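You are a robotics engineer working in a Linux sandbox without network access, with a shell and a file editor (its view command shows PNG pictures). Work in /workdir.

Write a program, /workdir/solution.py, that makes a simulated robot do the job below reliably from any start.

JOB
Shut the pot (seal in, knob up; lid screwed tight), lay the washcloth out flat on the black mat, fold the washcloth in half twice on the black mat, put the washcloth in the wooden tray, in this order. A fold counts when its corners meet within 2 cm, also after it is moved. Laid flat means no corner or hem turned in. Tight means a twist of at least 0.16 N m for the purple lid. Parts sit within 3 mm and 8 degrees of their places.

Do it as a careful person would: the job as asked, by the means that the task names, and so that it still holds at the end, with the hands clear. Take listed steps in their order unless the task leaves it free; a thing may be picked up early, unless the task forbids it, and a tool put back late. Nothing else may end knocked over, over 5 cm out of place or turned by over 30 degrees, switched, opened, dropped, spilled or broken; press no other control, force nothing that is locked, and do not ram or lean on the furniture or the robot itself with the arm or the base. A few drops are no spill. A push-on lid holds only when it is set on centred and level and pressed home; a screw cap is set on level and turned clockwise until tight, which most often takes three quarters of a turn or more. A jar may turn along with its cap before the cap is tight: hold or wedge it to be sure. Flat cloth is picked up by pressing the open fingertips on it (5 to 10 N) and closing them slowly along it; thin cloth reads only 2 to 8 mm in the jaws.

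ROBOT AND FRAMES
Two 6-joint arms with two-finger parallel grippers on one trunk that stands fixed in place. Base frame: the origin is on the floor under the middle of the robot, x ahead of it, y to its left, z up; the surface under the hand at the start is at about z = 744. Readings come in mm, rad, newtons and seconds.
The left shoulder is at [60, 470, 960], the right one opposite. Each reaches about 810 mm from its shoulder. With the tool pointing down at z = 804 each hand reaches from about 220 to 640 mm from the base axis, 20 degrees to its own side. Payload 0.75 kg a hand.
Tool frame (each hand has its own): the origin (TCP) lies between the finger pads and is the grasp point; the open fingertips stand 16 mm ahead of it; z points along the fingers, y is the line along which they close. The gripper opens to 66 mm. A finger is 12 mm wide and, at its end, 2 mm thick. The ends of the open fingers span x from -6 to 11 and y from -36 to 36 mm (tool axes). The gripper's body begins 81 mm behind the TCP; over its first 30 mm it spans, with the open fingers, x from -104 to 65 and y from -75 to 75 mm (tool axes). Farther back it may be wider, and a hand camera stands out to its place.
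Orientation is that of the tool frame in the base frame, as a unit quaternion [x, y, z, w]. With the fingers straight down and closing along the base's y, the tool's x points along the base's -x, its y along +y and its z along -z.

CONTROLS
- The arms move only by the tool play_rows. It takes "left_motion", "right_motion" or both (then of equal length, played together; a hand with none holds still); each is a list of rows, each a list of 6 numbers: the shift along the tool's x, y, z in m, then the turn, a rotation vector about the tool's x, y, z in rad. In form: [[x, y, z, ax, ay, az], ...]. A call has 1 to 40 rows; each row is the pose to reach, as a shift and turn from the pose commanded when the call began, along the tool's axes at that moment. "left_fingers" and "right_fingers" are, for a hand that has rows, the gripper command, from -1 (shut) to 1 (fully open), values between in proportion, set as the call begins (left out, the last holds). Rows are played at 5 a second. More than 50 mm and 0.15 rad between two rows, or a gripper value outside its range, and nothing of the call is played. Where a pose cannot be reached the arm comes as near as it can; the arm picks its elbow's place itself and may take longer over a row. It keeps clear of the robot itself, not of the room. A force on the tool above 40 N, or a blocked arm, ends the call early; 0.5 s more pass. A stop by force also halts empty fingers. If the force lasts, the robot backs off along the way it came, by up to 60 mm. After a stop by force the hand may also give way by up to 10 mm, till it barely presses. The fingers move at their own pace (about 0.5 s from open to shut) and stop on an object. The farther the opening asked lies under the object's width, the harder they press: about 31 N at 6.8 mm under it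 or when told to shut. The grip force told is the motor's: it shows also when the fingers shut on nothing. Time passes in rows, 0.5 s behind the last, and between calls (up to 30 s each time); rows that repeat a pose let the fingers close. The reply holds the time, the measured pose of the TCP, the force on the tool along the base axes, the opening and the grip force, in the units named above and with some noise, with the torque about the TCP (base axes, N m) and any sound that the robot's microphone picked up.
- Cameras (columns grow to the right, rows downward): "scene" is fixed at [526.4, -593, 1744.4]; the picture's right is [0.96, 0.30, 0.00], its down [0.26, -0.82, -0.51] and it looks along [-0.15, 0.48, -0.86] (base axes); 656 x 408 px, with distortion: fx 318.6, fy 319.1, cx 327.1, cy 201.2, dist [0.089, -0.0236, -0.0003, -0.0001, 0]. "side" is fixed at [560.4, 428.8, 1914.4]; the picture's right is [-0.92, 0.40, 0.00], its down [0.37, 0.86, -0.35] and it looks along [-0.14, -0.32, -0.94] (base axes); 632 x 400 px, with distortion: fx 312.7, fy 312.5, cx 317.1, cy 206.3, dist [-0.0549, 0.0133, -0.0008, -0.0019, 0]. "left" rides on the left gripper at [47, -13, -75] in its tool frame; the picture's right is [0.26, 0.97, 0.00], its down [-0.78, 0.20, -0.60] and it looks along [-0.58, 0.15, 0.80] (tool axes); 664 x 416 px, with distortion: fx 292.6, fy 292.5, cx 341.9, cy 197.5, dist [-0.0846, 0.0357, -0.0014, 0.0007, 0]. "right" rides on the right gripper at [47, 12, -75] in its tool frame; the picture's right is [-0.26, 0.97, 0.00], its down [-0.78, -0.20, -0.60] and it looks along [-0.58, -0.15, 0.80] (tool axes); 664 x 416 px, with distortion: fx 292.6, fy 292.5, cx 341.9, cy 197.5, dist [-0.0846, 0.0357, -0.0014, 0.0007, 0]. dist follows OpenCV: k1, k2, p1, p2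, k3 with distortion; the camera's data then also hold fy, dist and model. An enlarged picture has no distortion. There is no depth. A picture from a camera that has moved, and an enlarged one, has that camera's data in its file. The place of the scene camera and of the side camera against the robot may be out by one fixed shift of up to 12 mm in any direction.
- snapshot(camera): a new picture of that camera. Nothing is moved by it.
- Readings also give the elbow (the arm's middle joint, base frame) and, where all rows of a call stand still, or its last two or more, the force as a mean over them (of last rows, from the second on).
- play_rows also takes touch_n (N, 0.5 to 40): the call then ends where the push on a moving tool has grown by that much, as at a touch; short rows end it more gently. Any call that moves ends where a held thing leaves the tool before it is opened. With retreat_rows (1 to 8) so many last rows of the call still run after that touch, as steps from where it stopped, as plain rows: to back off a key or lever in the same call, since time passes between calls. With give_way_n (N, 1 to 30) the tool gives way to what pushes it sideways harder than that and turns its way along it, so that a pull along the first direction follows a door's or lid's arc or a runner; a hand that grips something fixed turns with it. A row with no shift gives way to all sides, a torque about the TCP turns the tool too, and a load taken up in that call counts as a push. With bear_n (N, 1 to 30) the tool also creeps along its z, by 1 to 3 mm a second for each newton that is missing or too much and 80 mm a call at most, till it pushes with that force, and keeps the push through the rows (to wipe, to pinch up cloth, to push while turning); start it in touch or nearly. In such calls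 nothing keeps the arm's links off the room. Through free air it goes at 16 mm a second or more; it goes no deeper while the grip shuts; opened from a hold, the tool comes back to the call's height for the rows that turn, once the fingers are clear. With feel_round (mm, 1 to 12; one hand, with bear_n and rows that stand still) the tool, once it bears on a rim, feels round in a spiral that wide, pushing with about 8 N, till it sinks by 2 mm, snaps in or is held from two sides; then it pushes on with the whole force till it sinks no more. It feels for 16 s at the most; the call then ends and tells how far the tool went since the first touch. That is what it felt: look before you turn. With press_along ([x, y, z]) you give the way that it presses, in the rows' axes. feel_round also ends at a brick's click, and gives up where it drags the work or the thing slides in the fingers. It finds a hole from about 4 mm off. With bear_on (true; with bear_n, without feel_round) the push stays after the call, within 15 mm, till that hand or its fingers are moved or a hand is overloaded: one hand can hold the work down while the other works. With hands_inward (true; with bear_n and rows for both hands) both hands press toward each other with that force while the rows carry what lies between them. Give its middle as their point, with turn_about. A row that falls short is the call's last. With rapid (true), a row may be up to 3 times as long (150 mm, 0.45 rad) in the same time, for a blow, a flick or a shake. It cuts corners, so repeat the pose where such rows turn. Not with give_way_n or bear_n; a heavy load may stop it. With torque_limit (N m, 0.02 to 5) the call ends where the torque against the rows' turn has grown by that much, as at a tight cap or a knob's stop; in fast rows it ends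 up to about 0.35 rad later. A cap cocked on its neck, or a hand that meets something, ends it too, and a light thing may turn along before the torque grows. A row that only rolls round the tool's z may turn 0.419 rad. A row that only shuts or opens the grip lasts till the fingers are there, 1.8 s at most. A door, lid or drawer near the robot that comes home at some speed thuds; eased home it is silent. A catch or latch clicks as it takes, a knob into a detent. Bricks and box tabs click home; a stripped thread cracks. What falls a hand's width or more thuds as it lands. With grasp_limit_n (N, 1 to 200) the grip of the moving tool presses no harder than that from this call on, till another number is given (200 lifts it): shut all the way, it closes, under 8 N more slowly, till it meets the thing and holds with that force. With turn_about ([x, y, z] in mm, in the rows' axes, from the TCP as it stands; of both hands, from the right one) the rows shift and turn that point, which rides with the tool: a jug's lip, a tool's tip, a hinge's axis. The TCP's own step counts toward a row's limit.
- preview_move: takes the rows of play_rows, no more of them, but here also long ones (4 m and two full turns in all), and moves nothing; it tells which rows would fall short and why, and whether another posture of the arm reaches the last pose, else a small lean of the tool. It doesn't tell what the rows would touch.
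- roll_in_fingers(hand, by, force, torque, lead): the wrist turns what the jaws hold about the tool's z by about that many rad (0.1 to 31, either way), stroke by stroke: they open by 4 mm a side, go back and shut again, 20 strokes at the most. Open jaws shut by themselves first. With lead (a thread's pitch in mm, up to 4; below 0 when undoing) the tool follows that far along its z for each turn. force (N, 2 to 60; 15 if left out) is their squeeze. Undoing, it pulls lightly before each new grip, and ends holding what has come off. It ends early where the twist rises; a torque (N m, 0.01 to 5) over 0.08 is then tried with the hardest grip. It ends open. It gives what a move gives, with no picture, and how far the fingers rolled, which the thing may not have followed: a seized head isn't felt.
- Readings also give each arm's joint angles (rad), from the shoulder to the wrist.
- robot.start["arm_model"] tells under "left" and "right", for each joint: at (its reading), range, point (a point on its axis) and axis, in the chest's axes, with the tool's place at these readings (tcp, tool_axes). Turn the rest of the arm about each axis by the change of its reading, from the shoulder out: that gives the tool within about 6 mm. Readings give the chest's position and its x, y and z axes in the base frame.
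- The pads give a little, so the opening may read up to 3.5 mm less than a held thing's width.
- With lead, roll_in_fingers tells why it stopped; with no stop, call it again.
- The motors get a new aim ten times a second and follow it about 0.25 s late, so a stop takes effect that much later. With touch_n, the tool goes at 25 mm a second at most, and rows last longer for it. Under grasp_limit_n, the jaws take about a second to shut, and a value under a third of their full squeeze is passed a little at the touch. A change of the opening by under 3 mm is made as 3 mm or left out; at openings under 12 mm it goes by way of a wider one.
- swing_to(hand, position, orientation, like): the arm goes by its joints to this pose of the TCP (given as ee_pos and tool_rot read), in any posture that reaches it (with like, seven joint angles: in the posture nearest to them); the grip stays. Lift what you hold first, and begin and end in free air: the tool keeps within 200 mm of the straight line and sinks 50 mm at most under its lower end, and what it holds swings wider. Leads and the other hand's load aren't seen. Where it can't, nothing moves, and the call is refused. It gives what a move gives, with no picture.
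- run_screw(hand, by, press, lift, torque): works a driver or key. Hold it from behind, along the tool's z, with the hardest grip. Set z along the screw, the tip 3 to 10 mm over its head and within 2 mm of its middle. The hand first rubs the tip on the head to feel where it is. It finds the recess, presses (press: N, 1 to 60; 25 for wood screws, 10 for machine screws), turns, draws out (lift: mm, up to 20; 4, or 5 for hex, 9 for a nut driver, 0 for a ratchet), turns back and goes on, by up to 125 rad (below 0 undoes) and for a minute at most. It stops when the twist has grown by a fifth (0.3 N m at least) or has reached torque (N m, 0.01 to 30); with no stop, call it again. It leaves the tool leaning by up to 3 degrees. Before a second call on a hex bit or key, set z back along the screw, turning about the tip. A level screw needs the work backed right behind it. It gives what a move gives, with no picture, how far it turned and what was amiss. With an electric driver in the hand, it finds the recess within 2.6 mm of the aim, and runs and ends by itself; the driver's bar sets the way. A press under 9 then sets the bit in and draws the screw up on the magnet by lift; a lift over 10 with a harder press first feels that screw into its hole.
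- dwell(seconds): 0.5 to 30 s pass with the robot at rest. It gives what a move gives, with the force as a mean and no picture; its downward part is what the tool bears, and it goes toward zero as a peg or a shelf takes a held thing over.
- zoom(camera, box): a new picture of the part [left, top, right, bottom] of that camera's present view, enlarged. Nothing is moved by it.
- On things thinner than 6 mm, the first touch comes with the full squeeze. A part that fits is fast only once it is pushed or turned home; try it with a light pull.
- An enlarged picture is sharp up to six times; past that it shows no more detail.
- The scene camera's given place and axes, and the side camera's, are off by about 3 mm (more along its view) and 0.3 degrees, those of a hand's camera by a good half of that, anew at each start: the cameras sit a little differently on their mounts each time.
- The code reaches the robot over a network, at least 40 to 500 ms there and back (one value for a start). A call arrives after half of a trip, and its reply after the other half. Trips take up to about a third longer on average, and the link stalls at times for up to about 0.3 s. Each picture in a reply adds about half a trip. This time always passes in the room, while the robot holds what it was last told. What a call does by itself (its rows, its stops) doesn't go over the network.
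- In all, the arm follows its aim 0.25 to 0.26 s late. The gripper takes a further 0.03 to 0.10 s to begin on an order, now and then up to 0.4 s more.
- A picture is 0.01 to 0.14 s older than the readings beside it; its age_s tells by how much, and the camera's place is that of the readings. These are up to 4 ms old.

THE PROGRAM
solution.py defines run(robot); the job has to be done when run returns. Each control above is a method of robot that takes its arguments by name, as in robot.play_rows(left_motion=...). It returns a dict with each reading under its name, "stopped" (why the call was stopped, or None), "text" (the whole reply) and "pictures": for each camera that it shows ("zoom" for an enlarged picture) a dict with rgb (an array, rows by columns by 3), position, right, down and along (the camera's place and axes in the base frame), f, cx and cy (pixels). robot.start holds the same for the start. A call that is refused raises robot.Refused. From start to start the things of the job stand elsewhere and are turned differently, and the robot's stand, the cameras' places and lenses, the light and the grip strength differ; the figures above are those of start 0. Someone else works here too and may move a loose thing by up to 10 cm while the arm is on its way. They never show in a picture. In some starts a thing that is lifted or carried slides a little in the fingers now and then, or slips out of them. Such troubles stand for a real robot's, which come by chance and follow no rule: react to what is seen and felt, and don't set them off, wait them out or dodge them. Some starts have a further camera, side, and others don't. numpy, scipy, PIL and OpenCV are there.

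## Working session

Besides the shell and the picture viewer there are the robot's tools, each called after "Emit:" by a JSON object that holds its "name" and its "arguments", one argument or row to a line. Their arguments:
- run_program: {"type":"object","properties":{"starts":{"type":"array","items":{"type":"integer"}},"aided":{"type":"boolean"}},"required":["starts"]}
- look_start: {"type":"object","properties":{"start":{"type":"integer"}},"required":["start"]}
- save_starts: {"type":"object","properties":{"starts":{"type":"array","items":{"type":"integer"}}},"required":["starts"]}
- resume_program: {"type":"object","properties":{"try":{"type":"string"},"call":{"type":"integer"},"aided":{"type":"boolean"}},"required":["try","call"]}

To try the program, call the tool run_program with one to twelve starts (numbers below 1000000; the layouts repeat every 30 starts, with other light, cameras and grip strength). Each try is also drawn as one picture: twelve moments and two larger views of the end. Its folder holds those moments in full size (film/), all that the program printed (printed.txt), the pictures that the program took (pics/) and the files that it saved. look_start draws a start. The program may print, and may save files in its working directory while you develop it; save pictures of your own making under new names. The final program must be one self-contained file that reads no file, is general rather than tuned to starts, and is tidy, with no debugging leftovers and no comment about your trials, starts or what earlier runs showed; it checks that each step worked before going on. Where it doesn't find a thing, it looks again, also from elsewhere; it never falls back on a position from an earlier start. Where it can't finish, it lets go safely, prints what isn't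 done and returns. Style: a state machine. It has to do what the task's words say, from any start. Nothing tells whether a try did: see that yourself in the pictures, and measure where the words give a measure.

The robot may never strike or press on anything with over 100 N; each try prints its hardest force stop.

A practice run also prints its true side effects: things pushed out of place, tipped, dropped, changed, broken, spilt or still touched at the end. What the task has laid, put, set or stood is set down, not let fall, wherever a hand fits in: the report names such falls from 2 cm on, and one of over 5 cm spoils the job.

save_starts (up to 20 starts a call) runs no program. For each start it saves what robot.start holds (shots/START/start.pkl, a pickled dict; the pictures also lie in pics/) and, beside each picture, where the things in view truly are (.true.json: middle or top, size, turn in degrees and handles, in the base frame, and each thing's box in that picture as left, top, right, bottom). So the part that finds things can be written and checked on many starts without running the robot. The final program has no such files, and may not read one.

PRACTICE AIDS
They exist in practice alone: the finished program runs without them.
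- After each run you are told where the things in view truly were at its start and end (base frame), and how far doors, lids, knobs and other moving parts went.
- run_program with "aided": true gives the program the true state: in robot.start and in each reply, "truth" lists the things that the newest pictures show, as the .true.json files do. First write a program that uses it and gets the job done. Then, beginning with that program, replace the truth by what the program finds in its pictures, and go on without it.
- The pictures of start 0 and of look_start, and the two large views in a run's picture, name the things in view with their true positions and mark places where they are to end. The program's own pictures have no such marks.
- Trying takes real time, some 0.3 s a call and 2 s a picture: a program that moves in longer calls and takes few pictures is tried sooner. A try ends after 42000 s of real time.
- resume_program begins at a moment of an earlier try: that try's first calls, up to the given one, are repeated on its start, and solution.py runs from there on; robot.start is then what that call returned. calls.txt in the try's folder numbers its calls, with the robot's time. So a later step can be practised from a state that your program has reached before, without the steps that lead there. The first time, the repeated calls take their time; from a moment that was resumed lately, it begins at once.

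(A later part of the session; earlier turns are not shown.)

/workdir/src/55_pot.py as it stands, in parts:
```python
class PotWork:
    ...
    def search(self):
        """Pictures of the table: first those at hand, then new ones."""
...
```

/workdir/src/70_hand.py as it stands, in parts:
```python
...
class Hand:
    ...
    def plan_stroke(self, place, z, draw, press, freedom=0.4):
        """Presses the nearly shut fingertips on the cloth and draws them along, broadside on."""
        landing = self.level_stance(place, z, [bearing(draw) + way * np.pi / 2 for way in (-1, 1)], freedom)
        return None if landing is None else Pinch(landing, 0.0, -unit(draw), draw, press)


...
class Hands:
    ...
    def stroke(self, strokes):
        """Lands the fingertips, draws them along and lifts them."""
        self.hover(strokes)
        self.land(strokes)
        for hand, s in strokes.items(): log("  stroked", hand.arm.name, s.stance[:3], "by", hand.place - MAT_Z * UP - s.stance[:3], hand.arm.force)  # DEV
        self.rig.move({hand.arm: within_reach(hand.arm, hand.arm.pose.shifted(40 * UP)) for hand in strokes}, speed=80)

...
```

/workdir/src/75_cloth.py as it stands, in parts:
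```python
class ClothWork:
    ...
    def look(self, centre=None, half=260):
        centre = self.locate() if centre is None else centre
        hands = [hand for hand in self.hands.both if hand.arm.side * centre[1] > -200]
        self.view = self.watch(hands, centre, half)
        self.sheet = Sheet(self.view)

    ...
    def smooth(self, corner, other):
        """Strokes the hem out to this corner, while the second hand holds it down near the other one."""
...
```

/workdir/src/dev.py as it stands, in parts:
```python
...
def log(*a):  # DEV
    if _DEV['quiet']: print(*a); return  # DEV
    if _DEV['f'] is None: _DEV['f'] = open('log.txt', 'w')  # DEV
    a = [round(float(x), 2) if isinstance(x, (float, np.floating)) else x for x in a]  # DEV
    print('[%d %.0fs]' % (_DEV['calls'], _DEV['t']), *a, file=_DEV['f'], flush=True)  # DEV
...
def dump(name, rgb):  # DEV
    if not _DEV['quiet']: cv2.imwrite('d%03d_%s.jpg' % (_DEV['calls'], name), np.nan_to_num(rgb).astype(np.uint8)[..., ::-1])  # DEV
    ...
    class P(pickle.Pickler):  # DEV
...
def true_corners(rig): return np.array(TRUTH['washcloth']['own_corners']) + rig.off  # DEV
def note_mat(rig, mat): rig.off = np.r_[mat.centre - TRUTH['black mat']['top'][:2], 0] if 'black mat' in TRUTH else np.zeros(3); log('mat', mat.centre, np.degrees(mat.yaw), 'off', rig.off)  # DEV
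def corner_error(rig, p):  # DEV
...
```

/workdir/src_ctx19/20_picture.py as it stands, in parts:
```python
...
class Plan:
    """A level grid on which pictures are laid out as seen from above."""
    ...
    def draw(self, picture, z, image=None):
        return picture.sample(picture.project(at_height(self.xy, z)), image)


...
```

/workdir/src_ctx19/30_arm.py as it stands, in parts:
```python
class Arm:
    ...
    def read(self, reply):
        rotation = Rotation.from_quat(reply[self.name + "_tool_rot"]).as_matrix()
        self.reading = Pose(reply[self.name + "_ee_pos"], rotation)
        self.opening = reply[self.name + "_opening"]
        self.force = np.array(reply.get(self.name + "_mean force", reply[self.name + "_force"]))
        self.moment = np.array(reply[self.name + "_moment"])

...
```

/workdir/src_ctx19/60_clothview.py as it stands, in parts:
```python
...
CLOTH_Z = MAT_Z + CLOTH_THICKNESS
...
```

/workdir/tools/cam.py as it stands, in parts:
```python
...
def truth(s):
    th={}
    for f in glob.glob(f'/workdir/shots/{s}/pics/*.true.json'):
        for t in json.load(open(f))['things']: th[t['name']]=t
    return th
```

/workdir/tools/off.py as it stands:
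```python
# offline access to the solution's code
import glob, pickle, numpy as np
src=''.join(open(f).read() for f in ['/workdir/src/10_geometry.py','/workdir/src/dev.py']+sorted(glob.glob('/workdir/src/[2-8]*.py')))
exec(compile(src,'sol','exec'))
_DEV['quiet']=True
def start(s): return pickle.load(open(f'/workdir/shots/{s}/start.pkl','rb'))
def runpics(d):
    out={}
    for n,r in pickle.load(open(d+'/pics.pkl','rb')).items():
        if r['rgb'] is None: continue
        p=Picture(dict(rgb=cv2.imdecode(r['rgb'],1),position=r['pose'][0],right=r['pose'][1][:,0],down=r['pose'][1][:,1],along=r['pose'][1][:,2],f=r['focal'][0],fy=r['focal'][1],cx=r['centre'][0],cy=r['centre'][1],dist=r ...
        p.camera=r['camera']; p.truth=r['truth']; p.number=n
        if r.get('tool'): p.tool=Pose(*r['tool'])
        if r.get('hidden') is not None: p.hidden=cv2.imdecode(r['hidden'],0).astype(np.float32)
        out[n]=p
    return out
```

```bash
cd /workdir && cat src/70_hand.py && cat src/90_main.py
```

```text
def stance(nip, z, yaw, lean=(0.0, 0.0)):
    """Where a hand's nip is, over the mat; which way its camera looks; which way, and how far, its fingers point out."""
    return np.r_[nip[:2], z, yaw, lean]


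def stance_pose(at, nip):
    axes = tool_axes(at[3], length(at[4:]), bearing(at[4:]))
    return Pose(at[:3] + MAT_Z * UP - axes @ nip, axes)


class Pinch:
    """A planned pinch. A scoop has one fingertip on the cloth and the other beside its edge, which it slips under."""

    def __init__(self, landing, opening, inward, draw=(0.0, 0.0), press=6.0):
        """The hand presses on its fingertips and draws them along before it shuts them."""
        self.stance, self.opening, self.inward, self.press = landing, opening, inward, press
        self.draw = at_height(draw, 0.0)
        self.nip = lowest_nip(landing[4:] @ heading(landing[3]))

    @property
    def pose(self):
        return stance_pose(self.stance, self.nip)


class Hand:
    """An arm that pinches and carries cloth, led by stances."""

    # The inner fingertip lands this far inside the hem: any deeper, and the hem is pinched double and stays creased.
    SCOOP_DEPTH, SCOOP_MARGIN, SCOOP_DRAW = 19.0, 6.5, 7.0
    TIP_DEPTH, FULL_DEPTH = 16.0, 24.5
    # Between fingertips any closer together, the cloth is too stiff to buckle.
    RIDGE_OPENING = 44.0

    def __init__(self, arm):
        self.arm = arm
        self.stance = None
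        self.pinch = None
        self.nip = lowest_nip(0.0)

    @property
    def place(self):
        pose = self.arm.pose
        return pose.p + pose.R @ self.nip

    @property
    def holds(self):
        return self.pinch is not None and self.arm.opening > 0.3

    def pose(self, at):
        """The stance's pose, turned back, leaning out or back and at last drawn in as reach demands."""
        azimuth = self.arm.azimuth(at)
        at, outward = np.r_[at[:3], np.clip(at[3], azimuth - 2.65, azimuth + 2.65), at[4:]], heading(azimuth)
        for drawn in np.arange(0, 200, 8):
            for lean in sorted(np.arange(-0.6, 1.55 - at[4:] @ outward, 0.03), key=abs):
                pose = stance_pose(at + np.r_[-drawn * outward, 0, 0, lean * outward], self.nip)
                if self.arm.reaches(pose, self.arm.STRETCH - 5):
                    return pose
        raise Trouble(f"the {self.arm.name} hand cannot carry the cloth there")

    def level_stance(self, place, z, yaws, freedom, pitch=0.0, roll=np.zeros(2)):
        """The stance with both fingertips level at place but for roll, near this pitch and one of these yaws.

        None if it is out of reach."""
        choices = []
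        for yaw in yaws:
            yaw = self.arm.azimuth(place) + wrap(yaw - self.arm.azimuth(place))
            for change in np.arange(-freedom, freedom + 0.01, 0.1):
                for tilt in sorted(np.arange(-0.6, 0.9, 0.05), key=lambda tilt: abs(tilt - pitch - 0.01)):
                    side = across(heading(yaw + change))
                    choice = stance(place, z, yaw + change, tilt * heading(yaw + change) + (roll @ side) * side)
                    if self.arm.reaches(stance_pose(choice, lowest_nip(tilt)), self.arm.STRETCH + 15):
                        cost = tilt ** 2 + 2 * change ** 2 + 0.02 * abs(yaw - self.arm.azimuth(place))
                        choices.append((cost, len(choices), choice))
                        break
        return min(choices)[2] if choices else None

    def plan_scoop(self, spot, floor, ways=(-1, 1), depth=SCOOP_DEPTH, layers=1, pitch=0.0, margin=SCOOP_MARGIN):
        """Shuts across this spot of the cloth's outline, with the outer fingertip rolled down to the floor.

        On a fold the inner fingertip is kept where it landed, or it would drag the top layer along."""
        opening, inward, thickness = depth + margin, spot.inward, layers * CLOTH_THICKNESS
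        middle = spot.place + (depth - opening / 2) * inward
        yaws = [bearing(inward) + way * np.pi / 2 for way in ways]
        landing = self.level_stance(middle, floor + 0.5 + thickness / 2, yaws, 0.4, pitch, thickness / opening * inward)
        if landing is None:
            return None
        inner = across(heading(landing[3]))
        inner *= np.sign(inner @ inward)
        return Pinch(landing, opening, inward, (self.SCOOP_DRAW if layers <= 1 else opening / 2) * inner)

    def plan_ridge(self, spot, depth, z, way, pitch=0.0):
        """Shuts along the rim, so that the cloth rises in a ridge. way is 1 with the camera looking inwards, else -1."""
        landing = self.level_stance(spot.place + depth * spot.inward, z, [bearing(way * spot.inward)], 0.1, pitch)
        return None if landing is None else Pinch(landing, self.RIDGE_OPENING, spot.inward)

    def plan_stroke(self, place, z, draw, press, freedom=0.4):
        """Presses the nearly shut fingertips on the cloth and draws them along, broadside on."""
        landing = self.level_stance(place, z, [bearing(draw) + way * np.pi / 2 for way in (-1, 1)], freedom)
        return None if landing is None else Pinch(landing, 0.0, -unit(draw), draw, press)


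class Hem:
    """A hem that both hands hold by its scooped corners.

    Its axis is the bearing from the right hand to the left. A hand's flip tells how far the cloth has swung
    over under it: SAME_FACE as it was scooped, HANGING, or TURNED_OVER."""

    SAME_FACE, HANGING, TURNED_OVER = -1.0, 0.0, 1.0

    def __init__(self, corners, ways):
        """ways: for each hand, which way this hem ran from its corner when that was scooped."""
        self.width = CLOTH_SIDE
        self.sides, self.yaws, self.twists = {}, {}, {}
        for hand, way in ways.items():
            corner, pinch = corners[hand], hand.pinch
            side = self.sides[hand] = np.sign(across(way) @ corner.inward)
            self.width -= max((pinch.stance[:2] - corner.place) @ way, 8.0)
            self.yaws[hand] = pinch.stance[3] - bearing(pinch.inward) + side * np.pi / 2
            self.twists[hand] = side * np.clip(np.arcsin(np.clip(way @ pinch.inward, -1, 1)), 0.0, 1.1)

    def stances(self, middle, z, axis, flips=HANGING):
        found = {}
        for hand, twist in self.twists.items():
            hanging = wrap(self.yaws[hand] + axis + (hand.arm.side + 1) * np.pi / 2)
            flip = flips[hand] if isinstance(flips, dict) else flips
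            found[hand] = stance(middle + hand.arm.side * self.width / 2 * heading(axis), z, hanging + flip * twist)
        return found

    def trailing(self):
        """The flips with which the cloth lies to the right of the axis."""
        return {hand: self.SAME_FACE if side == hand.arm.side else self.TURNED_OVER
                for hand, side in self.sides.items()}


class Hands:
    """What both hands do with cloth."""

    GRIP, LOOSE = 30.0, 26.0

    def __init__(self, rig):
        self.rig = rig
        self.left, self.right = self.both = Hand(rig.left), Hand(rig.right)

    def hover(self, pinches):
        """Brings each open hand over the place of its pinch, a little back so that its camera sees that."""
        if None in pinches.values():
            raise Trouble("the cloth is out of reach")
        paths = {}
        for hand, pinch in pinches.items():
            goal = pinch.pose
            above = within_reach(hand.arm, goal.shifted(at_height(-20 * heading(pinch.stance[3]), 10.0) - 62 * goal.R[:, 2]))
            paths[hand.arm] = [halfway(hand.arm, hand.arm.pose, above), above]
        if self.rig.move(paths, openings={arm: FULL_OPENING for arm in paths}, rest=2):
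            raise Trouble("the hand did not get to the cloth")

    def land(self, pinches):
        """Presses the open fingertips down for each hand's pinch, all at once."""
        if None in pinches.values():
            raise Trouble("the cloth is out of reach")
        approach, landing = {}, {}
        for hand, pinch in pinches.items():
            arm, goal = hand.arm, pinch.pose
            pressed = arm.pushing(goal, -pinch.press * UP)
            approach[arm] = [goal.shifted(10 * UP - 22 * goal.R[:, 2]), arm.pushing(goal, 12 * UP), arm.pushing(goal, 5 * UP)]
            landing[arm] = [arm.pushing(goal, 2 * UP), goal, pressed, pressed.shifted(pinch.draw)]
        if (self.rig.move(approach, openings={hand.arm: pinch.opening for hand, pinch in pinches.items()}, rest=1)
                or self.rig.move(landing, speed=30, rest=1, touching=True)):
            raise Trouble("the hand did not get to the cloth")

    def stroke(self, strokes):
        """Lands the fingertips, draws them along and lifts them."""
        self.hover(strokes)
        self.land(strokes)
        for hand, s in strokes.items(): log("  stroked", hand.arm.name, s.stance[:3], "by", hand.place - MAT_Z * UP - s.stance[:3], hand.arm.force)  # DEV
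        self.rig.move({hand.arm: within_reach(hand.arm, hand.arm.pose.shifted(40 * UP)) for hand in strokes}, speed=80)

    def pinch(self, pinches):
        """Lands the fingertips and shuts them."""
        self.land(pinches)
        for hand, pinch in pinches.items():
            hand.pinch, hand.nip = pinch, pinch.nip
            log("  landed", hand.arm.name, pinch.stance[:3], "off", hand.place - pinch.stance[:3] - MAT_Z * UP, "yaw", np.degrees(pinch.stance[3]), "lean", np.degrees(pinch.stance[4:]), "roll", np.degrees(hand.arm.pose.R[:2, 2] @ pinch.inward), hand.arm.force)  # DEV
        self.rig.shut([hand.arm for hand in pinches], self.GRIP)
        for hand, pinch in pinches.items():
            hand.stance = np.r_[hand.place - MAT_Z * UP, pinch.stance[3:]]
            log("  shut", hand.arm.name, hand.arm.opening, "moved", hand.stance[:3] - pinch.stance[:3], "roll", np.degrees(hand.arm.pose.R[:2, 2] @ pinch.inward), hand.arm.force)  # DEV
        peek(self.rig, [hand.arm for hand in pinches])  # DEV

    def carry(self, stops, speed=150.0, rest=1):
        """Leads the hands, in step, through the stops; each stop gives their stances."""
        hands = list(stops[0])
        goals = {hand.arm: [] for hand in hands}
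        for stop in stops:
            changes = np.array([stop[hand] - hand.stance for hand in hands])
            steps = int(max(np.abs(changes[:, :3]).max() / 60, np.abs(changes[:, 3:]).max() / 0.4)) + 1
            for hand in hands:
                goals[hand.arm] += [hand.pose(s) for s in np.linspace(hand.stance, stop[hand], steps + 1)[1:]]
                hand.stance = stop[hand]
        stopped = self.rig.move(goals, speed=speed, rest=rest, openings=dict.fromkeys(goals, 0), grasp_limit_n=200)
        for hand in hands: log("  carried", hand.arm.name, hand.arm.opening, hand.place - MAT_Z * UP, "off", hand.place - hand.stance[:3] - MAT_Z * UP, "yaw", np.degrees(hand.stance[3]), "tilt", np.degrees(tilt_of(hand.arm.pose.R)))  # DEV
        if stopped or not all(hand.holds for hand in hands):
            raise Trouble("the cloth slipped or the hand was stopped")

    def raised(self, hands, z):
        return {hand: np.r_[hand.stance[:2], z, hand.stance[3:]] for hand in hands}

    def release(self, hands, opening=32.0):
        """Opens the fingers and lifts them off the cloth."""
        arms = [hand.arm for hand in hands]
        self.rig.still(arms, 2, {arm: opening for arm in arms})
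        for hand in hands:
            hand.pinch = None
        self.rig.move({arm: within_reach(arm, arm.pose.shifted(60 * UP)) for arm in arms}, speed=80)

    def lay_corners(self, hands, outward, z):
        """Lets the scooped corners go and brushes each over at this height, across the fingers and outwards."""
        self.rig.still([hand.arm for hand in hands], 2, {hand.arm: self.LOOSE for hand in hands})
        paths = {}
        for hand in hands:
            hand.pinch = None
            way = across(heading(hand.stance[3]))
            way *= np.sign(way @ outward)
            low = z + abs(hand.arm.pose.R[2, 1]) * self.LOOSE / 2
            paths[hand.arm] = [hand.pose(np.r_[hand.stance[:2] + distance * way, height, hand.stance[3:]])
                               for distance, height in ((4, low), (20, low), (24, low + 60))]
        self.rig.move(paths, speed=70)

    def slip_under(self, hand, holder, end, width):
        """Takes both layers at the open corner of a folded end, whose other corner the holder has scooped.

        A fingertip only rides over a lower layer that lies flat. So the holder raises the hem, and the leaning hand
        puts one finger under it and follows it to the corner. end has its origin at the holder's corner."""
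        arm, roll, wide, entry, last = hand.arm, 0.55, 52.0, 55.0, width - 25

        def under(along, depth=12.0, z=2.0, opening=wide):
            """The lower fingertip is this deep under the hem."""
            return stance(end.place([along, -depth - opening / 2 * np.cos(roll)]),
                          z + (opening / 2 + 2) * np.sin(roll), end.yaw, -roll * end.axes[1])

        hand.nip = lowest_nip(0.0)
        self.carry([{holder: stance(holder.stance, 62, holder.stance[3], [0.3, 0.75] @ end.axes)}], 80)
        holder.stance = self.raised([holder], 20)[holder]
        way_in = [hand.pose(at) for at in (under(entry + 40, -30, 50), under(entry, -15, 8), under(entry, -8))]
        if (self.rig.move({arm: way_in}, speed=120, rest=1, openings={arm: wide})
                or self.rig.move({arm: hand.pose(under(entry))}, speed=40, rest=1)
                or self.rig.move({arm: hand.pose(under(last)), holder.arm: holder.pose(holder.stance)}, speed=50, rest=1)):
            raise Trouble("the finger did not get under the cloth")
        for opening in (wide * 2 / 3, wide / 3):
            hand.stance = under(last, opening=opening)
            self.rig.move({arm: hand.pose(hand.stance)}, openings={arm: opening}, rest=1)
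        self.rig.shut([arm], self.GRIP)
        hand.pinch = Pinch(hand.stance, wide, -end.axes[1])
        log("  shut", arm.name, arm.opening, "off", hand.place - MAT_Z * UP - hand.stance[:3])  # DEV
        peek(self.rig, [arm])  # DEV

    def slip_out(self, hand, outward):
        """Opens the leaning hand a little and draws its lower finger out from under the hem."""
        self.rig.still([hand.arm], 2, {hand.arm: 14})
        hand.pinch = None
        self.rig.move({hand.arm: [hand.pose(hand.stance + np.r_[distance * outward, rise, 0, 0, 0])
                                  for distance, rise in ((25, 4), (35, 60))]}, speed=70)

    def set_down(self, mat):
        """Brings whatever is still held over the mat, lowers it there and lets go."""
        empty = [hand for hand in self.both if hand.pinch is not None and not hand.holds]
        if empty:
            self.release(empty)
            park(self.rig, [hand.arm for hand in empty])
        hands = [hand for hand in self.both if hand.holds]
        if any(hand.place[2] > MAT_Z + 45 for hand in hands):
            middle = np.mean([hand.place[:2] for hand in hands], axis=0)
            shift = mat.place(np.clip(mat.local(middle), [-90, -110], [0, 110])) - middle
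            paths = {}
            for hand in hands:
                arm, place = hand.arm, hand.place - MAT_Z * UP
                yaw = arm.azimuth(place) + arm.roll(arm.pose)
                paths[arm] = [hand.pose(stance(place[:2] + shift, z, yaw)) for z in (max(place[2], 45), 25)]
            self.rig.move(paths, speed=120)
        if hands:
            self.release(hands)


class Job:
    """The state machine. Each state does one step, checks it and returns the next state."""

    STEPS = ("shut the pot", "lay the washcloth flat", "fold the washcloth twice", "put the washcloth in the tray")
    # For each state: how often it may be entered, and the state to go on with after trouble in it.
    STATES = {
        "survey": (3, "survey"),
        "look_into_pot": (10, "look_into_pot"),
        "insert_seal": (5, "look_into_pot"),
        "press_seal": (4, "look_into_pot"),
        "set_lid_on": (5, "set_lid_on"),
        "turn_lid": (10, "turn_lid"),
        "find_cloth": (20, "find_cloth"),
        "judge_cloth": (40, "find_cloth"),
        "trail": (16, "find_cloth"),
        "stretch": (12, "find_cloth"),
        "lay": (12, "find_cloth"),
        "fold_once": (6, "find_cloth"),
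        "fold_twice": (5, "find_cloth"),
        "stow": (4, "find_cloth"),
    }

    def __init__(self, robot):
        self.rig = Rig(robot)
        self.pot = self.cloth = None
        self.entered = dict.fromkeys(self.STATES, 0)
        self.steps_done = 0
        self.seal_is_out = True
        self.lid_turned = 0.0
        self.mends = 0

    def run(self, state="survey"):
        while state is not None and self.entered[state] < self.STATES[state][0]:
            enter_state(self, state)  # DEV
            self.entered[state] += 1
            try:
                state = getattr(self, state)()
            except Trouble as trouble:
                print(f"{state}: {trouble}")
                note_trouble(self, state, trouble)  # DEV
                self.let_go()
                state = self.STATES[state][1]
        self.let_go()
        park(self.rig)
        left = self.STEPS[self.steps_done:]
        print("Not done: " + "; ".join(left) if left else "Done.")

    def let_go(self):
        """Sets down what the hands hold."""
        try:
            if self.cloth is not None:
                self.cloth.hands.set_down(self.cloth.mat)
            elif self.pot is not None:
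                self.pot.put_back()
        except Trouble as trouble:
            print(f"letting go: {trouble}")

    def survey(self):
        rig = self.rig
        mat = find_mat(rig.first["scene"])
        if mat is None:
            park(rig)
            mat = find_mat(rig.look("scene"))
        if mat is None:
            raise Trouble("the mat was not found")
        note_mat(rig, mat)  # DEV
        if not calibrate_arms(rig, mat):
            raise Trouble("the hands' cameras do not agree on the mat")
        park(rig)
        walls = table_ends([rig.first["scene"], rig.look("scene")], mat) + [5, 22]
        log("walls", walls - mat.centre)  # DEV
        for arm in rig.arms:
            arm.walls = walls
        self.pot = PotWork(rig, mat)
        if PARAMS.get("skip_pot"): return skip_pot(self)  # DEV
        return "look_into_pot"

    def look_into_pot(self):
        empty = self.pot.find_open_pot()
        self.pot.make_room()
        return "insert_seal" if empty or self.seal_is_out else "press_seal"

    def insert_seal(self):
        self.seal_is_out = False
        self.pot.insert_seal()
        return "look_into_pot"

    def press_seal(self):
        """A knob that feels only a little too high is pressed once more and then taken to be home."""
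        rise = self.pot.press_seal()
        self.seal_is_out = rise < -4.0
        if self.seal_is_out or rise > (3.2 if self.entered["press_seal"] == 1 else 5.0):
            raise Trouble("the seal is not home")
        return "set_lid_on"

    def set_lid_on(self):
        self.pot.pot = self.pot.hover(POT, self.pot.pot)
        self.pot.set_lid_on()
        return "turn_lid"

    def turn_lid(self):
        turned, resisted = self.pot.turn_lid()
        self.lid_turned += turned
        if not resisted or self.lid_turned < 1.5 * np.pi:
            return "turn_lid"
        self.steps_done = 1
        self.cloth = ClothWork(self.rig, self.pot.mat, self.pot.hover(CAPPED_POT, self.pot.pot))
        return "find_cloth"

    def find_cloth(self):
        self.steps_done = 1
        self.cloth.look()
        return "judge_cloth"

    def judge_cloth(self):
        """Picks the least that will get the cloth flat; three mends in a row that fail mean starting afresh."""
        cloth = self.cloth
        if cloth.lies_flat:
            self.steps_done = 2
            return "fold_once"
        self.mends += 1
        if self.mends <= 3 and cloth.view.area > 0.5 * CLOTH_SIDE ** 2 and cloth.take_hem(turn_over=self.mends == 2):
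            return "lay"
        return "trail"

    def trail(self):
        self.mends = 0
        self.cloth.pick_up()
        if self.cloth.trail():
            return "stretch"
        self.let_go()
        return "find_cloth"

    def stretch(self):
        self.cloth.stretch()
        self.cloth.take_neighbour()
        return "lay"

    def lay(self):
        self.cloth.lay()
        return "judge_cloth"

    def fold_once(self):
        self.mends = 0
        self.cloth.fold_once()
        return "fold_twice"

    def fold_twice(self):
        self.cloth.fold_twice()
        self.steps_done = 3
        return "stow"

    def stow(self):
        self.cloth.stow()
        self.cloth.check_stowed()
        self.steps_done = 4
        return None


def run(robot):
    return dev_run(robot)  # DEV
    Job(robot).run()
```

```bash
cd /workdir && W=200 G='cloth|SMOOTH|SEEN|stroked|TROUBLE|view|stopped' ./lg 172_start12; cat tools/nearc.py
```

```text
== runs/172_start12/
import sys,re
exec(open("/workdir/tools/off.py").read())
# nearc.py RUN:call,call ... : both near corners of the lay seen at that call, from left hand / right hand / scene
rows=[]
for a in sys.argv[1:]:
    r,ns=a.split(':'); P=runpics('/workdir/runs/'+r); import json
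    off=np.array([float(v) for v in re.search(r'off \[([^]]*)\]',open('/workdir/runs/%s/log.txt'%r).read()).group(1).split()])
    for n in map(int,ns.split(',')):
        c=np.array(P[n].truth['washcloth']['own_corners'])+off; m=c.mean(0); idx=np.argsort(c[:,0])[:2]; idx=idx[np.argsort(-c[idx,1])]
        ims=[]
        for k in idx:
            plan=Plan(c[k,:2]+0.13*(m-c[k])[:2],45,0.5)
            for j in (n-2,n-1,n):
                im=np.ascontiguousarray(np.nan_to_num(plan.draw(P[j],CLOTH_Z+3,P[j].rgb.astype(np.float32))).astype(np.uint8))
                q=plan.cell(P[j].on_plane(P[j].project(c[k]),CLOTH_Z+3)); cv2.circle(im,q.astype(int).tolist(),3,(255,0,0),1)
                cv2.putText(im,'%s %d own%d z%d'%(r[9:],n,k,c[k,2]-744),(2,175),0,.4,(255,255,255)); ims.append(im)
        rows.append(np.hstack(ims))
cv2.imwrite('/workdir/viz/a.png',np.vstack(rows)[...,::-1])
```

```bash
cd /workdir && cat lg; ls runs/172_start12; cut -c1-220 runs/172_start12/log.txt
```

```text
#!/bin/bash
# lg RUNDIR... : short log ; X=extra pattern to drop, G=pattern to keep
cd /workdir; for r in "$@"; do for d in runs/$r*/; do echo "== $d"; grep -v "view area\|variant\|checkp\|calibrate\|told: {'stopped\|  T \|${X:-zzzz}" $d/log.txt -h | grep "${G:-.}" | cut -c1-${W:-190} | awk '{k=$0; sub(/^\[[^]]*\] /,"",k); if(k!=p)print; p=k}'; done; done
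calls.txt
ck.idx
ck_102_judge_cloth.pkl
d086_view.jpg
d087_view.jpg
d092_peek.jpg
d094_hem.jpg
d101_view.jpg
d114_view.jpg
d126_view.jpg
film
film.png
lags.pkl
log.txt
pics
pics.pkl
printed.txt
solution.py
[84 143s] resumed (np.float64(0.20000000000004547), '/workdir/runs/162_start12/ck_084_judge_cloth.pkl')
[86 147s] view area 0.10 [([632, 161], 91, 1.0, [60, 96])]
[86 147s] cloth [[639, -134, 1], [351, -133, 1], [340, 149, 2], [631, 162, 1]] open 0.99 top 9.0 pairs 291 all 412
[86 147s]   close look left [631.5 161.8] [1.  0.2] err [ 1.8 -0. ]
[87 147s] view area 0.10 [([640, -124], 103, 0.8, [90, 66])]
[87 147s]   close look right [ 640.4 -132.1] [-0.6  1.6] err [1.1 3.4]
[89 152s]   landed left [627.8 139.6   1.2] off [-1.5  0.8  1. ] yaw -63.13 lean [ 15.4 -37.2] roll -12.41 [11.9 -4.4  2.7]
[89 152s]   landed right [ 633.7 -108.5    1.2] off [ 0.5 -0.5  1.6] yaw 66.79 lean [14.1 40.7] roll -13.68 [11.   3.5  3.2]
[90 153s]   shut left 1.4 moved [-6.3 -5.4  1.5] roll -11.88 [ 8.4 -3.7  4.5]
[90 153s]   shut right 1.7 moved [-4.7  5.2  1.9] roll -12.76 [0.7 0.3 5.8]
[92 153s] cloth [[627, -122, 1], [359, -137, 1], [340, 148, 1], [617, 146, 1]] open 0.97 top 14.0 pairs 277 all 394
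[93 160s]   carried left 1.4 [688.9 126.  322.6] off [-38.    0.    2.6] yaw -67.08 tilt 70.56
[93 160s]   carried right 1.7 [ 696.2 -122.7  322.3] off [-30.6   3.3   2.3] yaw 67.08 tilt 67.39
[95 166s]   carried left 1.7 [364.8 124.7   8.2] off [ 8.  -1.3  0.2] yaw -67.08 tilt 1.26
[95 166s]   carried right 1.7 [ 368.  -124.4    9.3] off [11.2  1.6  1.3] yaw 67.08 tilt 1.33
[101 174s] view area 0.93 [([634, 156], 91, 1.0, [246, 210]), ([639, -141], 104, 0.8, [288, 132]), ([338, -139], 88, 0.6, [282, 78])]
[101 174s] cloth [[342, -136, 11], [629, -140, 10], [634, 150, 1], [356, 138, 12]] open 0.97 top 22.0 pairs 287 all 409
[101 174s] sheet [494.    3.6] sides [280.8 280.4 282.8 302.1] fill 1.018 gaps [ 3.7  2.9  1.3 10.2] shown 1.0 turn 0.42 scores [0.9, 0.6, 0.9, 1.0]
[101 174s] SEEN
[102 176s] checkpoint 102_judge_cloth
[102 176s] SMOOTH far_left
[105 186s]   stroked left [624.7  89.8   1.5] by [-8.3 62.7  1.2] [ 6.4 -7.6  0.5]
[105 186s]   stroked right [ 612.4 -102.6    1.5] by [3.7 0.7 2. ] [10.8  7.9  8.3]
[106 188s] SMOOTH far_right
[109 196s]   stroked right [628.9 -82.2   1.5] by [ -6.4 -60.2   1.9] [6.  7.3 0.5]
[109 196s]   stroked left [607.3 109.4   1.5] by [ 0.4 -0.9  0.9] [ 5.6 -3.2 12.1]
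[114 202s] view area 0.91 [([636, -143], 88, 1.0, [294, 288]), ([629, 156], 88, 1.0, [264, 300]), ([340, -142], 88, 0.6, [258, 84])]
[114 202s] cloth [[343, -138, 10], [631, -140, 9], [630, 151, 1], [356, 138, 12]] open 0.95 top 20.0 pairs 288 all 407
[114 202s] sheet [492.   5.] sides [277.3 281.3 285.1 295. ] fill 1.008 gaps [4.  2.6 2.7 4.8] shown 1.0 turn 1.7 scores [0.3, 0.0, 0.9, 1.0]
[114 202s] SEEN
[114 202s] SMOOTH near_left
[117 212s]   stroked left [359.1  78.3   1.5] by [-12.6  69.9   0.1] [ 3.3 -6.9  0.2]
[117 212s]   stroked right [377.  -92.9   1.5] by [-6.4  0.8  0.2] [ 3.2  3.4 15. ]
[118 213s] SMOOTH near_right
[121 221s]   stroked right [359.9 -73.    1.5] by [-12.2 -70.5   0.7] [3.3 6.6 1.5]
[121 221s]   stroked left [376.   98.3   1.5] by [-7.   0.4  0.1] [ 0.5  0.2 12.2]
[126 226s] view area 0.95 [([636, -145], 86, 1.0, [294, 30]), ([344, -153], 79, 1.0, [288, 300]), ([628, 156], 87, 0.9, [258, 300])]
[126 226s] cloth [[345, -149, 5], [631, -140, 9], [630, 151, 1], [344, 144, 13]] open 0.99 top 13.0 pairs 286 all 414
[126 226s] sheet [487.2   3.1] sides [289.2 296.4 293.3 295.9] fill 0.991 gaps [3.8 2.4 0.9 5.5] shown 1.0 turn 1.88 scores [0.3, 0.6, 1.0, 1.0]
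[126 226s] SEEN
[126 226s] real seconds 501.96
```

```bash
cd /workdir && cat > tools/allc.py <<'EOF'
import sys,re
exec(open("/workdir/tools/off.py").read())
# allc.py RUN:call,call ... : all four corners of the lay seen at that call (nearest hand camera), plus overview
rows=[]
for a in sys.argv[1:]:
    r,ns=a.split(':'); P=runpics('/workdir/runs/'+r)
    for n in map(int,ns.split(',')):
        tc=np.array(P[n].truth['washcloth']['own_corners']); m=tc.mean(0)
        mat=P[n].truth['black mat']['top']
        txt=open('/workdir/runs/%s/log.txt'%r).read(); g=re.search(r'off \[([^]]*)\]\n',txt)
        off=np.array([float(v) for v in g.group(1).split()]) if g and 'mat' in txt else np.array([-9,8,0.])
        c=tc+off; m=c.mean(0)
        ims=[]
        for d in ([1,1],[1,-1],[-1,1],[-1,-1]):
            k=np.argmax((c-m)[:,:2]@d); plan=Plan(c[k,:2]+0.13*(m-c[k])[:2],55,0.5); j=n-2 if d[1]>0 else n-1
            im=np.ascontiguousarray(np.nan_to_num(plan.draw(P[j],CLOTH_Z+3,P[j].rgb.astype(np.float32))).astype(np.uint8))
            cv2.putText(im,'%s %d %s z%d'%(r[9:],n,d,c[k,2]-744),(2,215),0,.4,(255,255,255)); ims.append(im)
        plan=Plan(m[:2],165,1.5); ims.append(np.nan_to_num(plan.draw(P[n],CLOTH_Z+3,P[n].rgb.astype(np.float32))).astype(np.uint8)[:ims[0].shape[0]])
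        rows.append(np.hstack(ims))
cv2.imwrite('/workdir/viz/a.png',np.vstack(rows)[...,::-1])
EOF
python3 tools/allc.py 172_start12:101,114,126
```

```text
(no output)
```

View /workdir/viz/a.png

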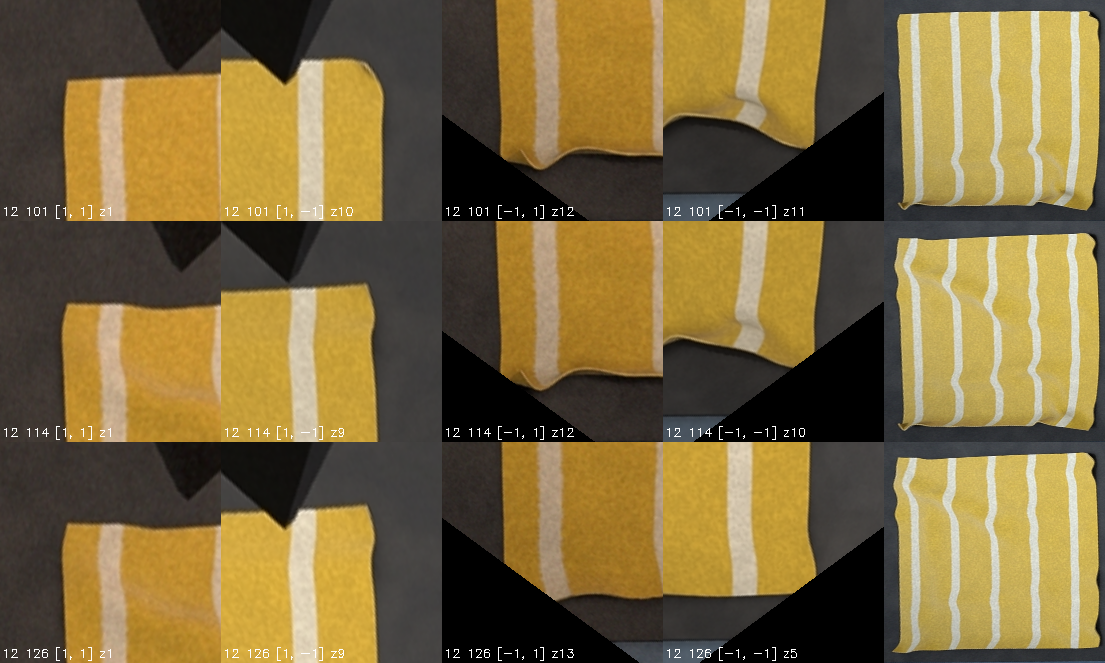

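```bash
cd /workdir && cat > exp/v3.py <<'EOF'
def experiment(job):  # DEV
    c = job.cloth
    try:
        c.look(c.flat_place, 210); log('SEEN')
        k = c.sheet.near_right; hand = c.right
        c.hands.stroke({hand: hand.plan_stroke(k.place + 17 * k.inward, 3.0, 22 * k.inward, 4.0)})
        c.look(c.flat_place, 210); log('SEEN')
        c.smooth(c.sheet.near_right, c.sheet.near_left)
        c.look(c.flat_place, 210); log('SEEN')
    except Trouble as t: log('TROUBLE', t); dump('trouble', job.rig.look('scene').rgb)
EOF
./mk 'peek=1' exp/v3.py; cat src/60_clothview.py
```

```text
CLOTH_SIDE = 296.0
CLOTH_THICKNESS = 1.5
CLOTH_Z = MAT_Z + CLOTH_THICKNESS
FIRST_STRIPE, STRIPE_PITCH = 30.0, 60.0


def yellowness(colour):
    return -0.5 * colour[..., 0] + 2 * colour[..., 1]


def cloth_masks(colour, step):
    """Where a plan shows cloth, and where it shows the cloth's white stripes."""
    blue, green, light = np.nan_to_num(colour).transpose(2, 0, 1)
    yellow = cv2.morphologyEx(np.uint8((yellowness(colour) > 0.62) & (green > 0.11) & (light > -1.25)), cv2.MORPH_OPEN, disc(2 / step))
    total, weight = (cv2.GaussianBlur(np.float32(image), (0, 0), 6 / step) for image in (light * yellow, yellow))
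    shaded = (np.abs(blue + 0.53) < 0.1) & (green > -0.02) & (light > total / (weight + 1e-6) - 0.3)
    white = ((light > -0.05) & (blue < -0.2) & ~is_wood(colour)) | shaded
    white &= cv2.dilate(yellow, disc(12 / step)) > 0
    cloth = cv2.morphologyEx(yellow | white, cv2.MORPH_CLOSE, disc(7 / step))
    return cv2.morphologyEx(cloth, cv2.MORPH_OPEN, disc(2 / step)) > 0, (cloth > 0) & (yellow == 0)


def fit_line(points):
    """A point on the line, its direction from the first point to the last, and the largest miss."""
    middle = points.mean(axis=0)
    direction = np.linalg.svd(points - middle)[2][0]
    direction = direction * np.sign(direction @ (points[-1] - points[0]) + 1e-9)
    return middle, direction, np.abs((points - middle) @ across(direction)).max()


def crossing(a, along_a, b, along_b):
    return a + along_a * ((b - a) @ across(along_b)) / (along_a @ across(along_b) + 1e-9)


class Spot:
    """A place on a straight stretch of the cloth's rim, and the way into the cloth from there."""

    def __init__(self, place, inward):
        self.place, self.inward = place, inward

    @staticmethod
    def between(first, second):
        """The middle of the side that runs anticlockwise from one corner to the other."""
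        return Spot((first.place + second.place) / 2, across(unit(second.place - first.place)))

    def seen_in(self, view):
        """This spot, shifted in or out to where the rim lies in another view; None if that is not there."""
        offsets = view.outline[view.clear] - self.place
        depths = (offsets @ self.inward)[np.abs(offsets @ across(self.inward)) < 45]
        depths = depths[np.abs(depths) < 22]
        return Spot(self.place + np.median(depths) * self.inward, self.inward) if len(depths) > 8 else None


class Edge(Spot):
    """A place on the cloth's outline."""

    def __init__(self, view, index):
        super().__init__(view.along(index, 0), across(unit(view.along(index, 16) - view.along(index, -16))))

    def seen_in(self, view):
        """The same edge in another view; None if it is not there."""
        distances = np.linalg.norm(view.outline - self.place, axis=1)
        edges = (Edge(view, index) for index in np.argsort(distances) if view.clear[index] and distances[index] < 22)
        return next((edge for edge in edges if edge.inward @ self.inward > 0.7), None)


class Corner:
    """A sharp bend of the cloth's outline.

    Its score tells how much it is like a flat corner of the hem, striped which leg the stripes run along,
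    and gap how much of its tip is missing."""

    def __init__(self, view, index, span=np.arange(6, 35, 2)):
        lines = [fit_line(view.along(index, way * span)) for way in (1, -1)]
        self.view, self.index = view, index
        self.legs = np.array([line[1] for line in lines])
        self.angle = np.arccos(np.clip(self.legs[0] @ self.legs[1], -1, 1))
        self.inward = unit(self.legs.sum(axis=0))
        self.place = crossing(*lines[0][:2], *lines[1][:2])
        self.gap = float(np.linalg.norm(view.outline - self.place, axis=1).min())
        if self.gap > 25:
            self.place, self.gap = view.outline[index], 25.0
        self.hems = [view.straight_run(index, way) for way in (1, -1)]
        square = abs(self.angle - np.pi / 2) < 0.35 and max(line[2] for line in lines) < 4
        patterns = [self.pattern(view, *legs) for legs in (self.legs, self.legs[::-1])]
        self.score = max(patterns) if square else 0.0
        self.striped = int(np.argmax(patterns))

    def seen_in(self, view):
        """The nearest corner like this one in another view, a true one if there is any; None if the cloth is gone."""
        for corners in (view.true_corners, view.corners):
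            near = [c for c in corners if length(c.place - self.place) < 32 and c.inward @ self.inward > 0.6]
            if near:
                return min(near, key=lambda corner: length(corner.place - self.place))
        return self if np.linalg.norm(view.outline - self.place, axis=1).min() < 12 else None

    @property
    def tip(self):
        """The spot to scoop it by, across its very end."""
        return Spot(self.place + (self.gap - 6) * (6 < self.gap < 25) * self.inward, self.inward)

    def leg_along(self, way):
        return int(np.argmax(self.legs @ way))

    def beside(self, leg, distance=22.0):
        """The spot on one of its hems, this far from the tip."""
        normal = across(self.legs[leg])
        return Spot(self.place + distance * self.legs[leg], normal * np.sign(normal @ self.inward))

    def pattern(self, view, along, other):
        """The share of a stripe along one hem that is white, less the share of white beside it."""
        def white(offsets):
            places = self.place + np.arange(6, 43, 4)[:, None, None] * along + np.array(offsets)[:, None] * other
            return view.at(view.stripes, places).mean()

        return max(white(stripe + np.array([-2, 0, 2])) - 2 * white(stripe + np.array([-21, -17, -13, 13, 17]))
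                   for stripe in FIRST_STRIPE + np.array([-3, 0, 3]))


class SheetCorner(Corner):
    """The corner that lies farthest in a direction, from the hems' course beside it."""

    def __init__(self, view, direction):
        super().__init__(view, int(np.argmax(view.outline @ direction)), np.arange(16, 71, 2))

    def seen_in(self, view):
        """This corner, shifted to where its hems lie in another view; None if they are not there."""
        offsets, normals, misses = view.outline[view.clear] - self.place, across(self.legs), []
        for leg, normal in zip(self.legs, normals):
            beside = (offsets @ normal)[(np.abs(offsets @ leg - 32) < 16) & (np.abs(offsets @ normal) < 14)]
            if len(beside) < 5:
                return None
            misses.append(np.median(beside))
        shifted = copy(self)
        shifted.place = self.place + np.linalg.lstsq(normals, misses, rcond=0.3)[0]
        return shifted


class ClothView:
    """The cloth as pictures show it from above: what all of them have as cloth at height z."""

    def __init__(self, plan, pictures, z=CLOTH_Z):
        self.plan = plan
        quiet, _DEV['nodump'] = _DEV.get('nodump'), True  # DEV
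        self.parts = [ClothView(plan, [picture], z) for picture in pictures] if len(pictures) > 1 else []
        _DEV['nodump'] = quiet  # DEV
        seen = np.array([plan.draw(picture, z, picture.hidden) < 0.5 for picture in pictures])
        masks, stripes = np.swapaxes([cloth_masks(plan.draw(picture, z), plan.step) for picture in pictures], 0, 1)
        self.stripes = ((stripes & seen).sum(axis=0) / np.maximum(seen.sum(axis=0), 1)).astype(np.float32)
        self.unseen = cv2.dilate((~seen.any(axis=0)).astype(np.float32), disc(4 / plan.step))
        mask = (masks & seen).any(axis=0) & (masks | ~seen).all(axis=0)
        contours = cv2.findContours(mask.astype(np.uint8), cv2.RETR_EXTERNAL, cv2.CHAIN_APPROX_NONE)[0]
        contour = max(contours, key=cv2.contourArea, default=None)
        self.area = 0.0 if contour is None else cv2.contourArea(contour) * plan.step ** 2
        self.found = self.area > 1200
        self.corners = []
        if self.found:
            self.mask = cv2.drawContours(np.zeros(plan.shape, np.uint8), [contour], -1, 1, -1) > 0
            self.middle = plan.xy[self.mask].mean(axis=0)
            self.trace(plan.place(contour[:, 0]))
            self.corners = [Corner(self, index) for index in self.bends()]
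        if not quiet: dump_view(self, pictures, seen, z)  # DEV

    def trace(self, points):
        """The outline, a point every 2 mm, anticlockwise."""
        if (across(points - self.middle) * (np.roll(points, -1, axis=0) - points)).sum() < 0:
            points = points[::-1]
        points = np.mean([np.roll(points, k, axis=0) for k in range(-1, 2)], axis=0)
        run = np.r_[0, np.cumsum(np.linalg.norm(np.diff(points, axis=0, append=points[:1]), axis=1))]
        marks = np.arange(0, run[-1], 2.0)
        self.outline = np.column_stack([np.interp(marks, run[:-1], c, period=run[-1]) for c in points.T])
        self.clear = self.at(self.unseen, self.outline[None])[0] < 0.5

    def at(self, image, places):
        cells = self.plan.cell(places).astype(np.float32)
        return cv2.remap(image, cells[..., 0], cells[..., 1], cv2.INTER_LINEAR, borderMode=cv2.BORDER_REPLICATE)

    def along(self, index, distance):
        return self.outline[(index + np.round(np.asarray(distance) / 2).astype(int)) % len(self.outline)]

    def bends(self):
        """Where the outline is in clear view and turns outwards most sharply."""
        ahead = unit(np.roll(self.outline, -10, axis=0) - self.outline)
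        behind = unit(self.outline - np.roll(self.outline, 10, axis=0))
        bend = np.arctan2((across(behind) * ahead).sum(axis=1), (behind * ahead).sum(axis=1))
        near = range(-10, 11)
        sharpest = bend >= np.max([np.roll(bend, k) for k in near], axis=0)
        return np.flatnonzero(sharpest & (bend > 0.8) & np.all([np.roll(self.clear, k) for k in near], axis=0))

    def straight_run(self, index, way):
        """How far the outline runs on from a corner without a kink."""
        for distance in range(24, int(CLOTH_SIDE), 6):
            first, last = (self.along(index, way * np.array([start, start + 16])) for start in (8, distance))
            if (unit(first[1] - first[0]) @ unit(last[1] - last[0]) < 0.9
                    or not self.clear[(index + way * (distance + 16) // 2) % len(self.clear)]):
                break
        return distance + 6

    @property
    def true_corners(self):
        """The corners of the hem that show in this view or in one of its pictures, the clearest first."""
        found = []
        for corner in sorted(chain(self.corners, *(part.corners for part in self.parts)), key=lambda c: -c.score):
            if corner.score > 0.45 and all(length(corner.place - other.place) > 20 for other in found):
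                found.append(corner)
        return found


class Sheet:
    """The outline taken as a four-sided sheet: its corners anticlockwise from the far left, its sides and its fill."""

    def __init__(self, view):
        angle = wrap(np.radians(cv2.minAreaRect(view.outline.astype(np.float32))[2]), np.pi / 2)
        self.corners = [SheetCorner(view, heading(angle + (2 * k + 1) * np.pi / 4)) for k in range(4)]
        self.far_left, self.near_left, self.near_right, self.far_right = self.corners
        self.places = np.array([corner.place for corner in self.corners])
        self.middle, self.turn = self.places.mean(axis=0), angle
        self.sides = np.linalg.norm(self.places - np.roll(self.places, -1, axis=0), axis=1)
        self.fill = view.area / max(cv2.contourArea(self.places.astype(np.float32)), 1.0)
        self.gaps = np.array([corner.gap for corner in self.corners])
        self.shown = view.clear.mean()
        log("sheet", self.middle, "sides", self.sides, "fill %.3f" % self.fill, "gaps", self.gaps, "shown", self.shown, "turn", np.degrees(angle), "scores", [round(float(c.score), 1) for c in self.corners])  # DEV

    def measures(self, depth, width, under, over, gap):
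        """Whether it is a full rectangle of this depth and width, give or take."""
        misses = self.sides - [depth, width, depth, width]
        return bool(misses.min() > -under and misses.max() < over and abs(self.fill - 1) < 0.05
                    and self.gaps.max() < gap and self.shown > 0.85)


def hanging_length(picture, tip):
    """How far the cloth hangs down from tip; 0 if it does not."""
    step = 2.0
    sideways = at_height(across(unit((tip - picture.pose.p)[:2])), 0.0)
    drops, offsets = np.arange(0, tip[2] - MAT_Z, step), np.arange(-200, 201, step)
    pixels = picture.project(tip - drops[:, None, None] * UP + offsets[:, None] * sideways)
    cloth = cloth_masks(picture.sample(pixels), step)[0]
    labels = cv2.connectedComponents(cloth.astype(np.uint8))[1]
    below = labels[(drops > 20) & (drops < 120)][:, np.abs(offsets) < 50]
    dump('hang', picture.sample(pixels, picture.rgb.astype(np.float32)) * (0.6 + 0.4 * cloth[..., None]))  # DEV
    if (below > 0).mean() < 0.15:
        return 0.0
    return float(drops[(labels == np.bincount(below[below > 0]).argmax()).any(axis=1)].max())
```

Emit:
{"name": "resume_program", "arguments": {
  "try": "162_start12",
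  "call": 84,
  "aided": true
}}

```text
start 12: the program ran to its end; ended at 175 s after 20 calls; force stops 0; side effects: none; picture: runs/173_start12/film.png
truly, at the start (base frame, mm): body butter pot middle [391.0, 278.0, 766.0], turned 90.0 degrees; white seal middle [386.0, 436.0, 746.0], turned -82.0 degrees; purple lid middle [470.0, 508.0, 750.0], turned -61.0 degrees; washcloth middle [575.0, 326.0, 755.0], its own corners [[622.0, 331.0, 745.0], [620.0, 248.0, 741.0], [535.0, 310.0, 741.0], [547.0, 486.0, 742.0]], 36% lying open; black mat top [540.0, 0.0, 744.0], turned -90.0 degrees; cloth tray top [584.0, -380.0, 746.0], turned -85.0 degrees
truly, at the end (base frame, mm): body butter pot middle [391.0, 278.0, 766.0], turned 90.0 degrees; white seal middle [386.0, 436.0, 746.0], turned -82.0 degrees; purple lid middle [470.0, 508.0, 750.0], turned -61.0 degrees; washcloth middle [498.0, 0.0, 745.0], its own corners [[648.0, -142.0, 745.0], [356.0, -152.0, 745.0], [349.0, 142.0, 745.0], [640.0, 154.0, 745.0]], 100% lying open; black mat top [540.0, 0.0, 744.0], turned -90.0 degrees; cloth tray top [584.0, -380.0, 746.0], turned -85.0 degrees
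```

```bash
cd /workdir && W=200 ./lg 173_start12; python3 tools/allc.py 173_start12:$(grep SEEN runs/173_start12/log.txt | sed 's/^\[\([0-9]*\).*/\1/' | paste -sd,)
```

```text
== runs/173_start12/
[84 143s] resumed (np.float64(0.20000000000004547), '/workdir/runs/162_start12/ck_084_judge_cloth.pkl')
[88 144s] cloth [[639, -134, 1], [351, -133, 1], [340, 149, 2], [631, 162, 1]] open 0.99 top 9.0 pairs 291 all 412
[88 144s] sheet [488.1   9.7] sides [293.6 296.9 298.  293.9] fill 0.994 gaps [ 1.4  5.9 11.1  2.2] shown 1.0 turn 1.81 scores [0.6, 0.9, 1.0, 1.0]
[88 144s] SEEN
[91 153s]   stroked right [ 354.7 -132.1    3. ] by [12.3 12.8 -0.7] [-7.5 -7.1  8.6]
[96 159s] cloth [[639, -134, 1], [346, -137, 1], [340, 149, 2], [631, 162, 1]] open 0.99 top 6.0 pairs 293 all 413
[96 159s] sheet [488.8  10.8] sides [293.8 292.  293.9 294.2] fill 1.007 gaps [1.3 6.2 1.3 1.6] shown 1.0 turn 1.8 scores [0.6, 0.8, 1.0, 1.0]
[96 159s] SEEN
[99 169s]   stroked right [352.4 -74.2   1.5] by [ -2.  -72.4   0.6] [ 3.7  5.6 -0.4]
[99 169s]   stroked left [363.8 108.3   1.5] by [-5.7 -0.3  0.1] [ 1.5 -2.  10. ]
[104 174s] cloth [[639, -134, 1], [347, -144, 1], [340, 150, 1], [631, 162, 1]] open 1.0 top 6.0 pairs 292 all 417
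[104 174s] sheet [488.5   9.6] sides [294.5 296.2 295.4 293.8] fill 1.001 gaps [1.2 7.6 1.4 2.5] shown 1.0 turn 1.94 scores [0.6, 0.8, 1.0, 1.0]
[104 174s] SEEN
[104 174s] real seconds 47.85
```

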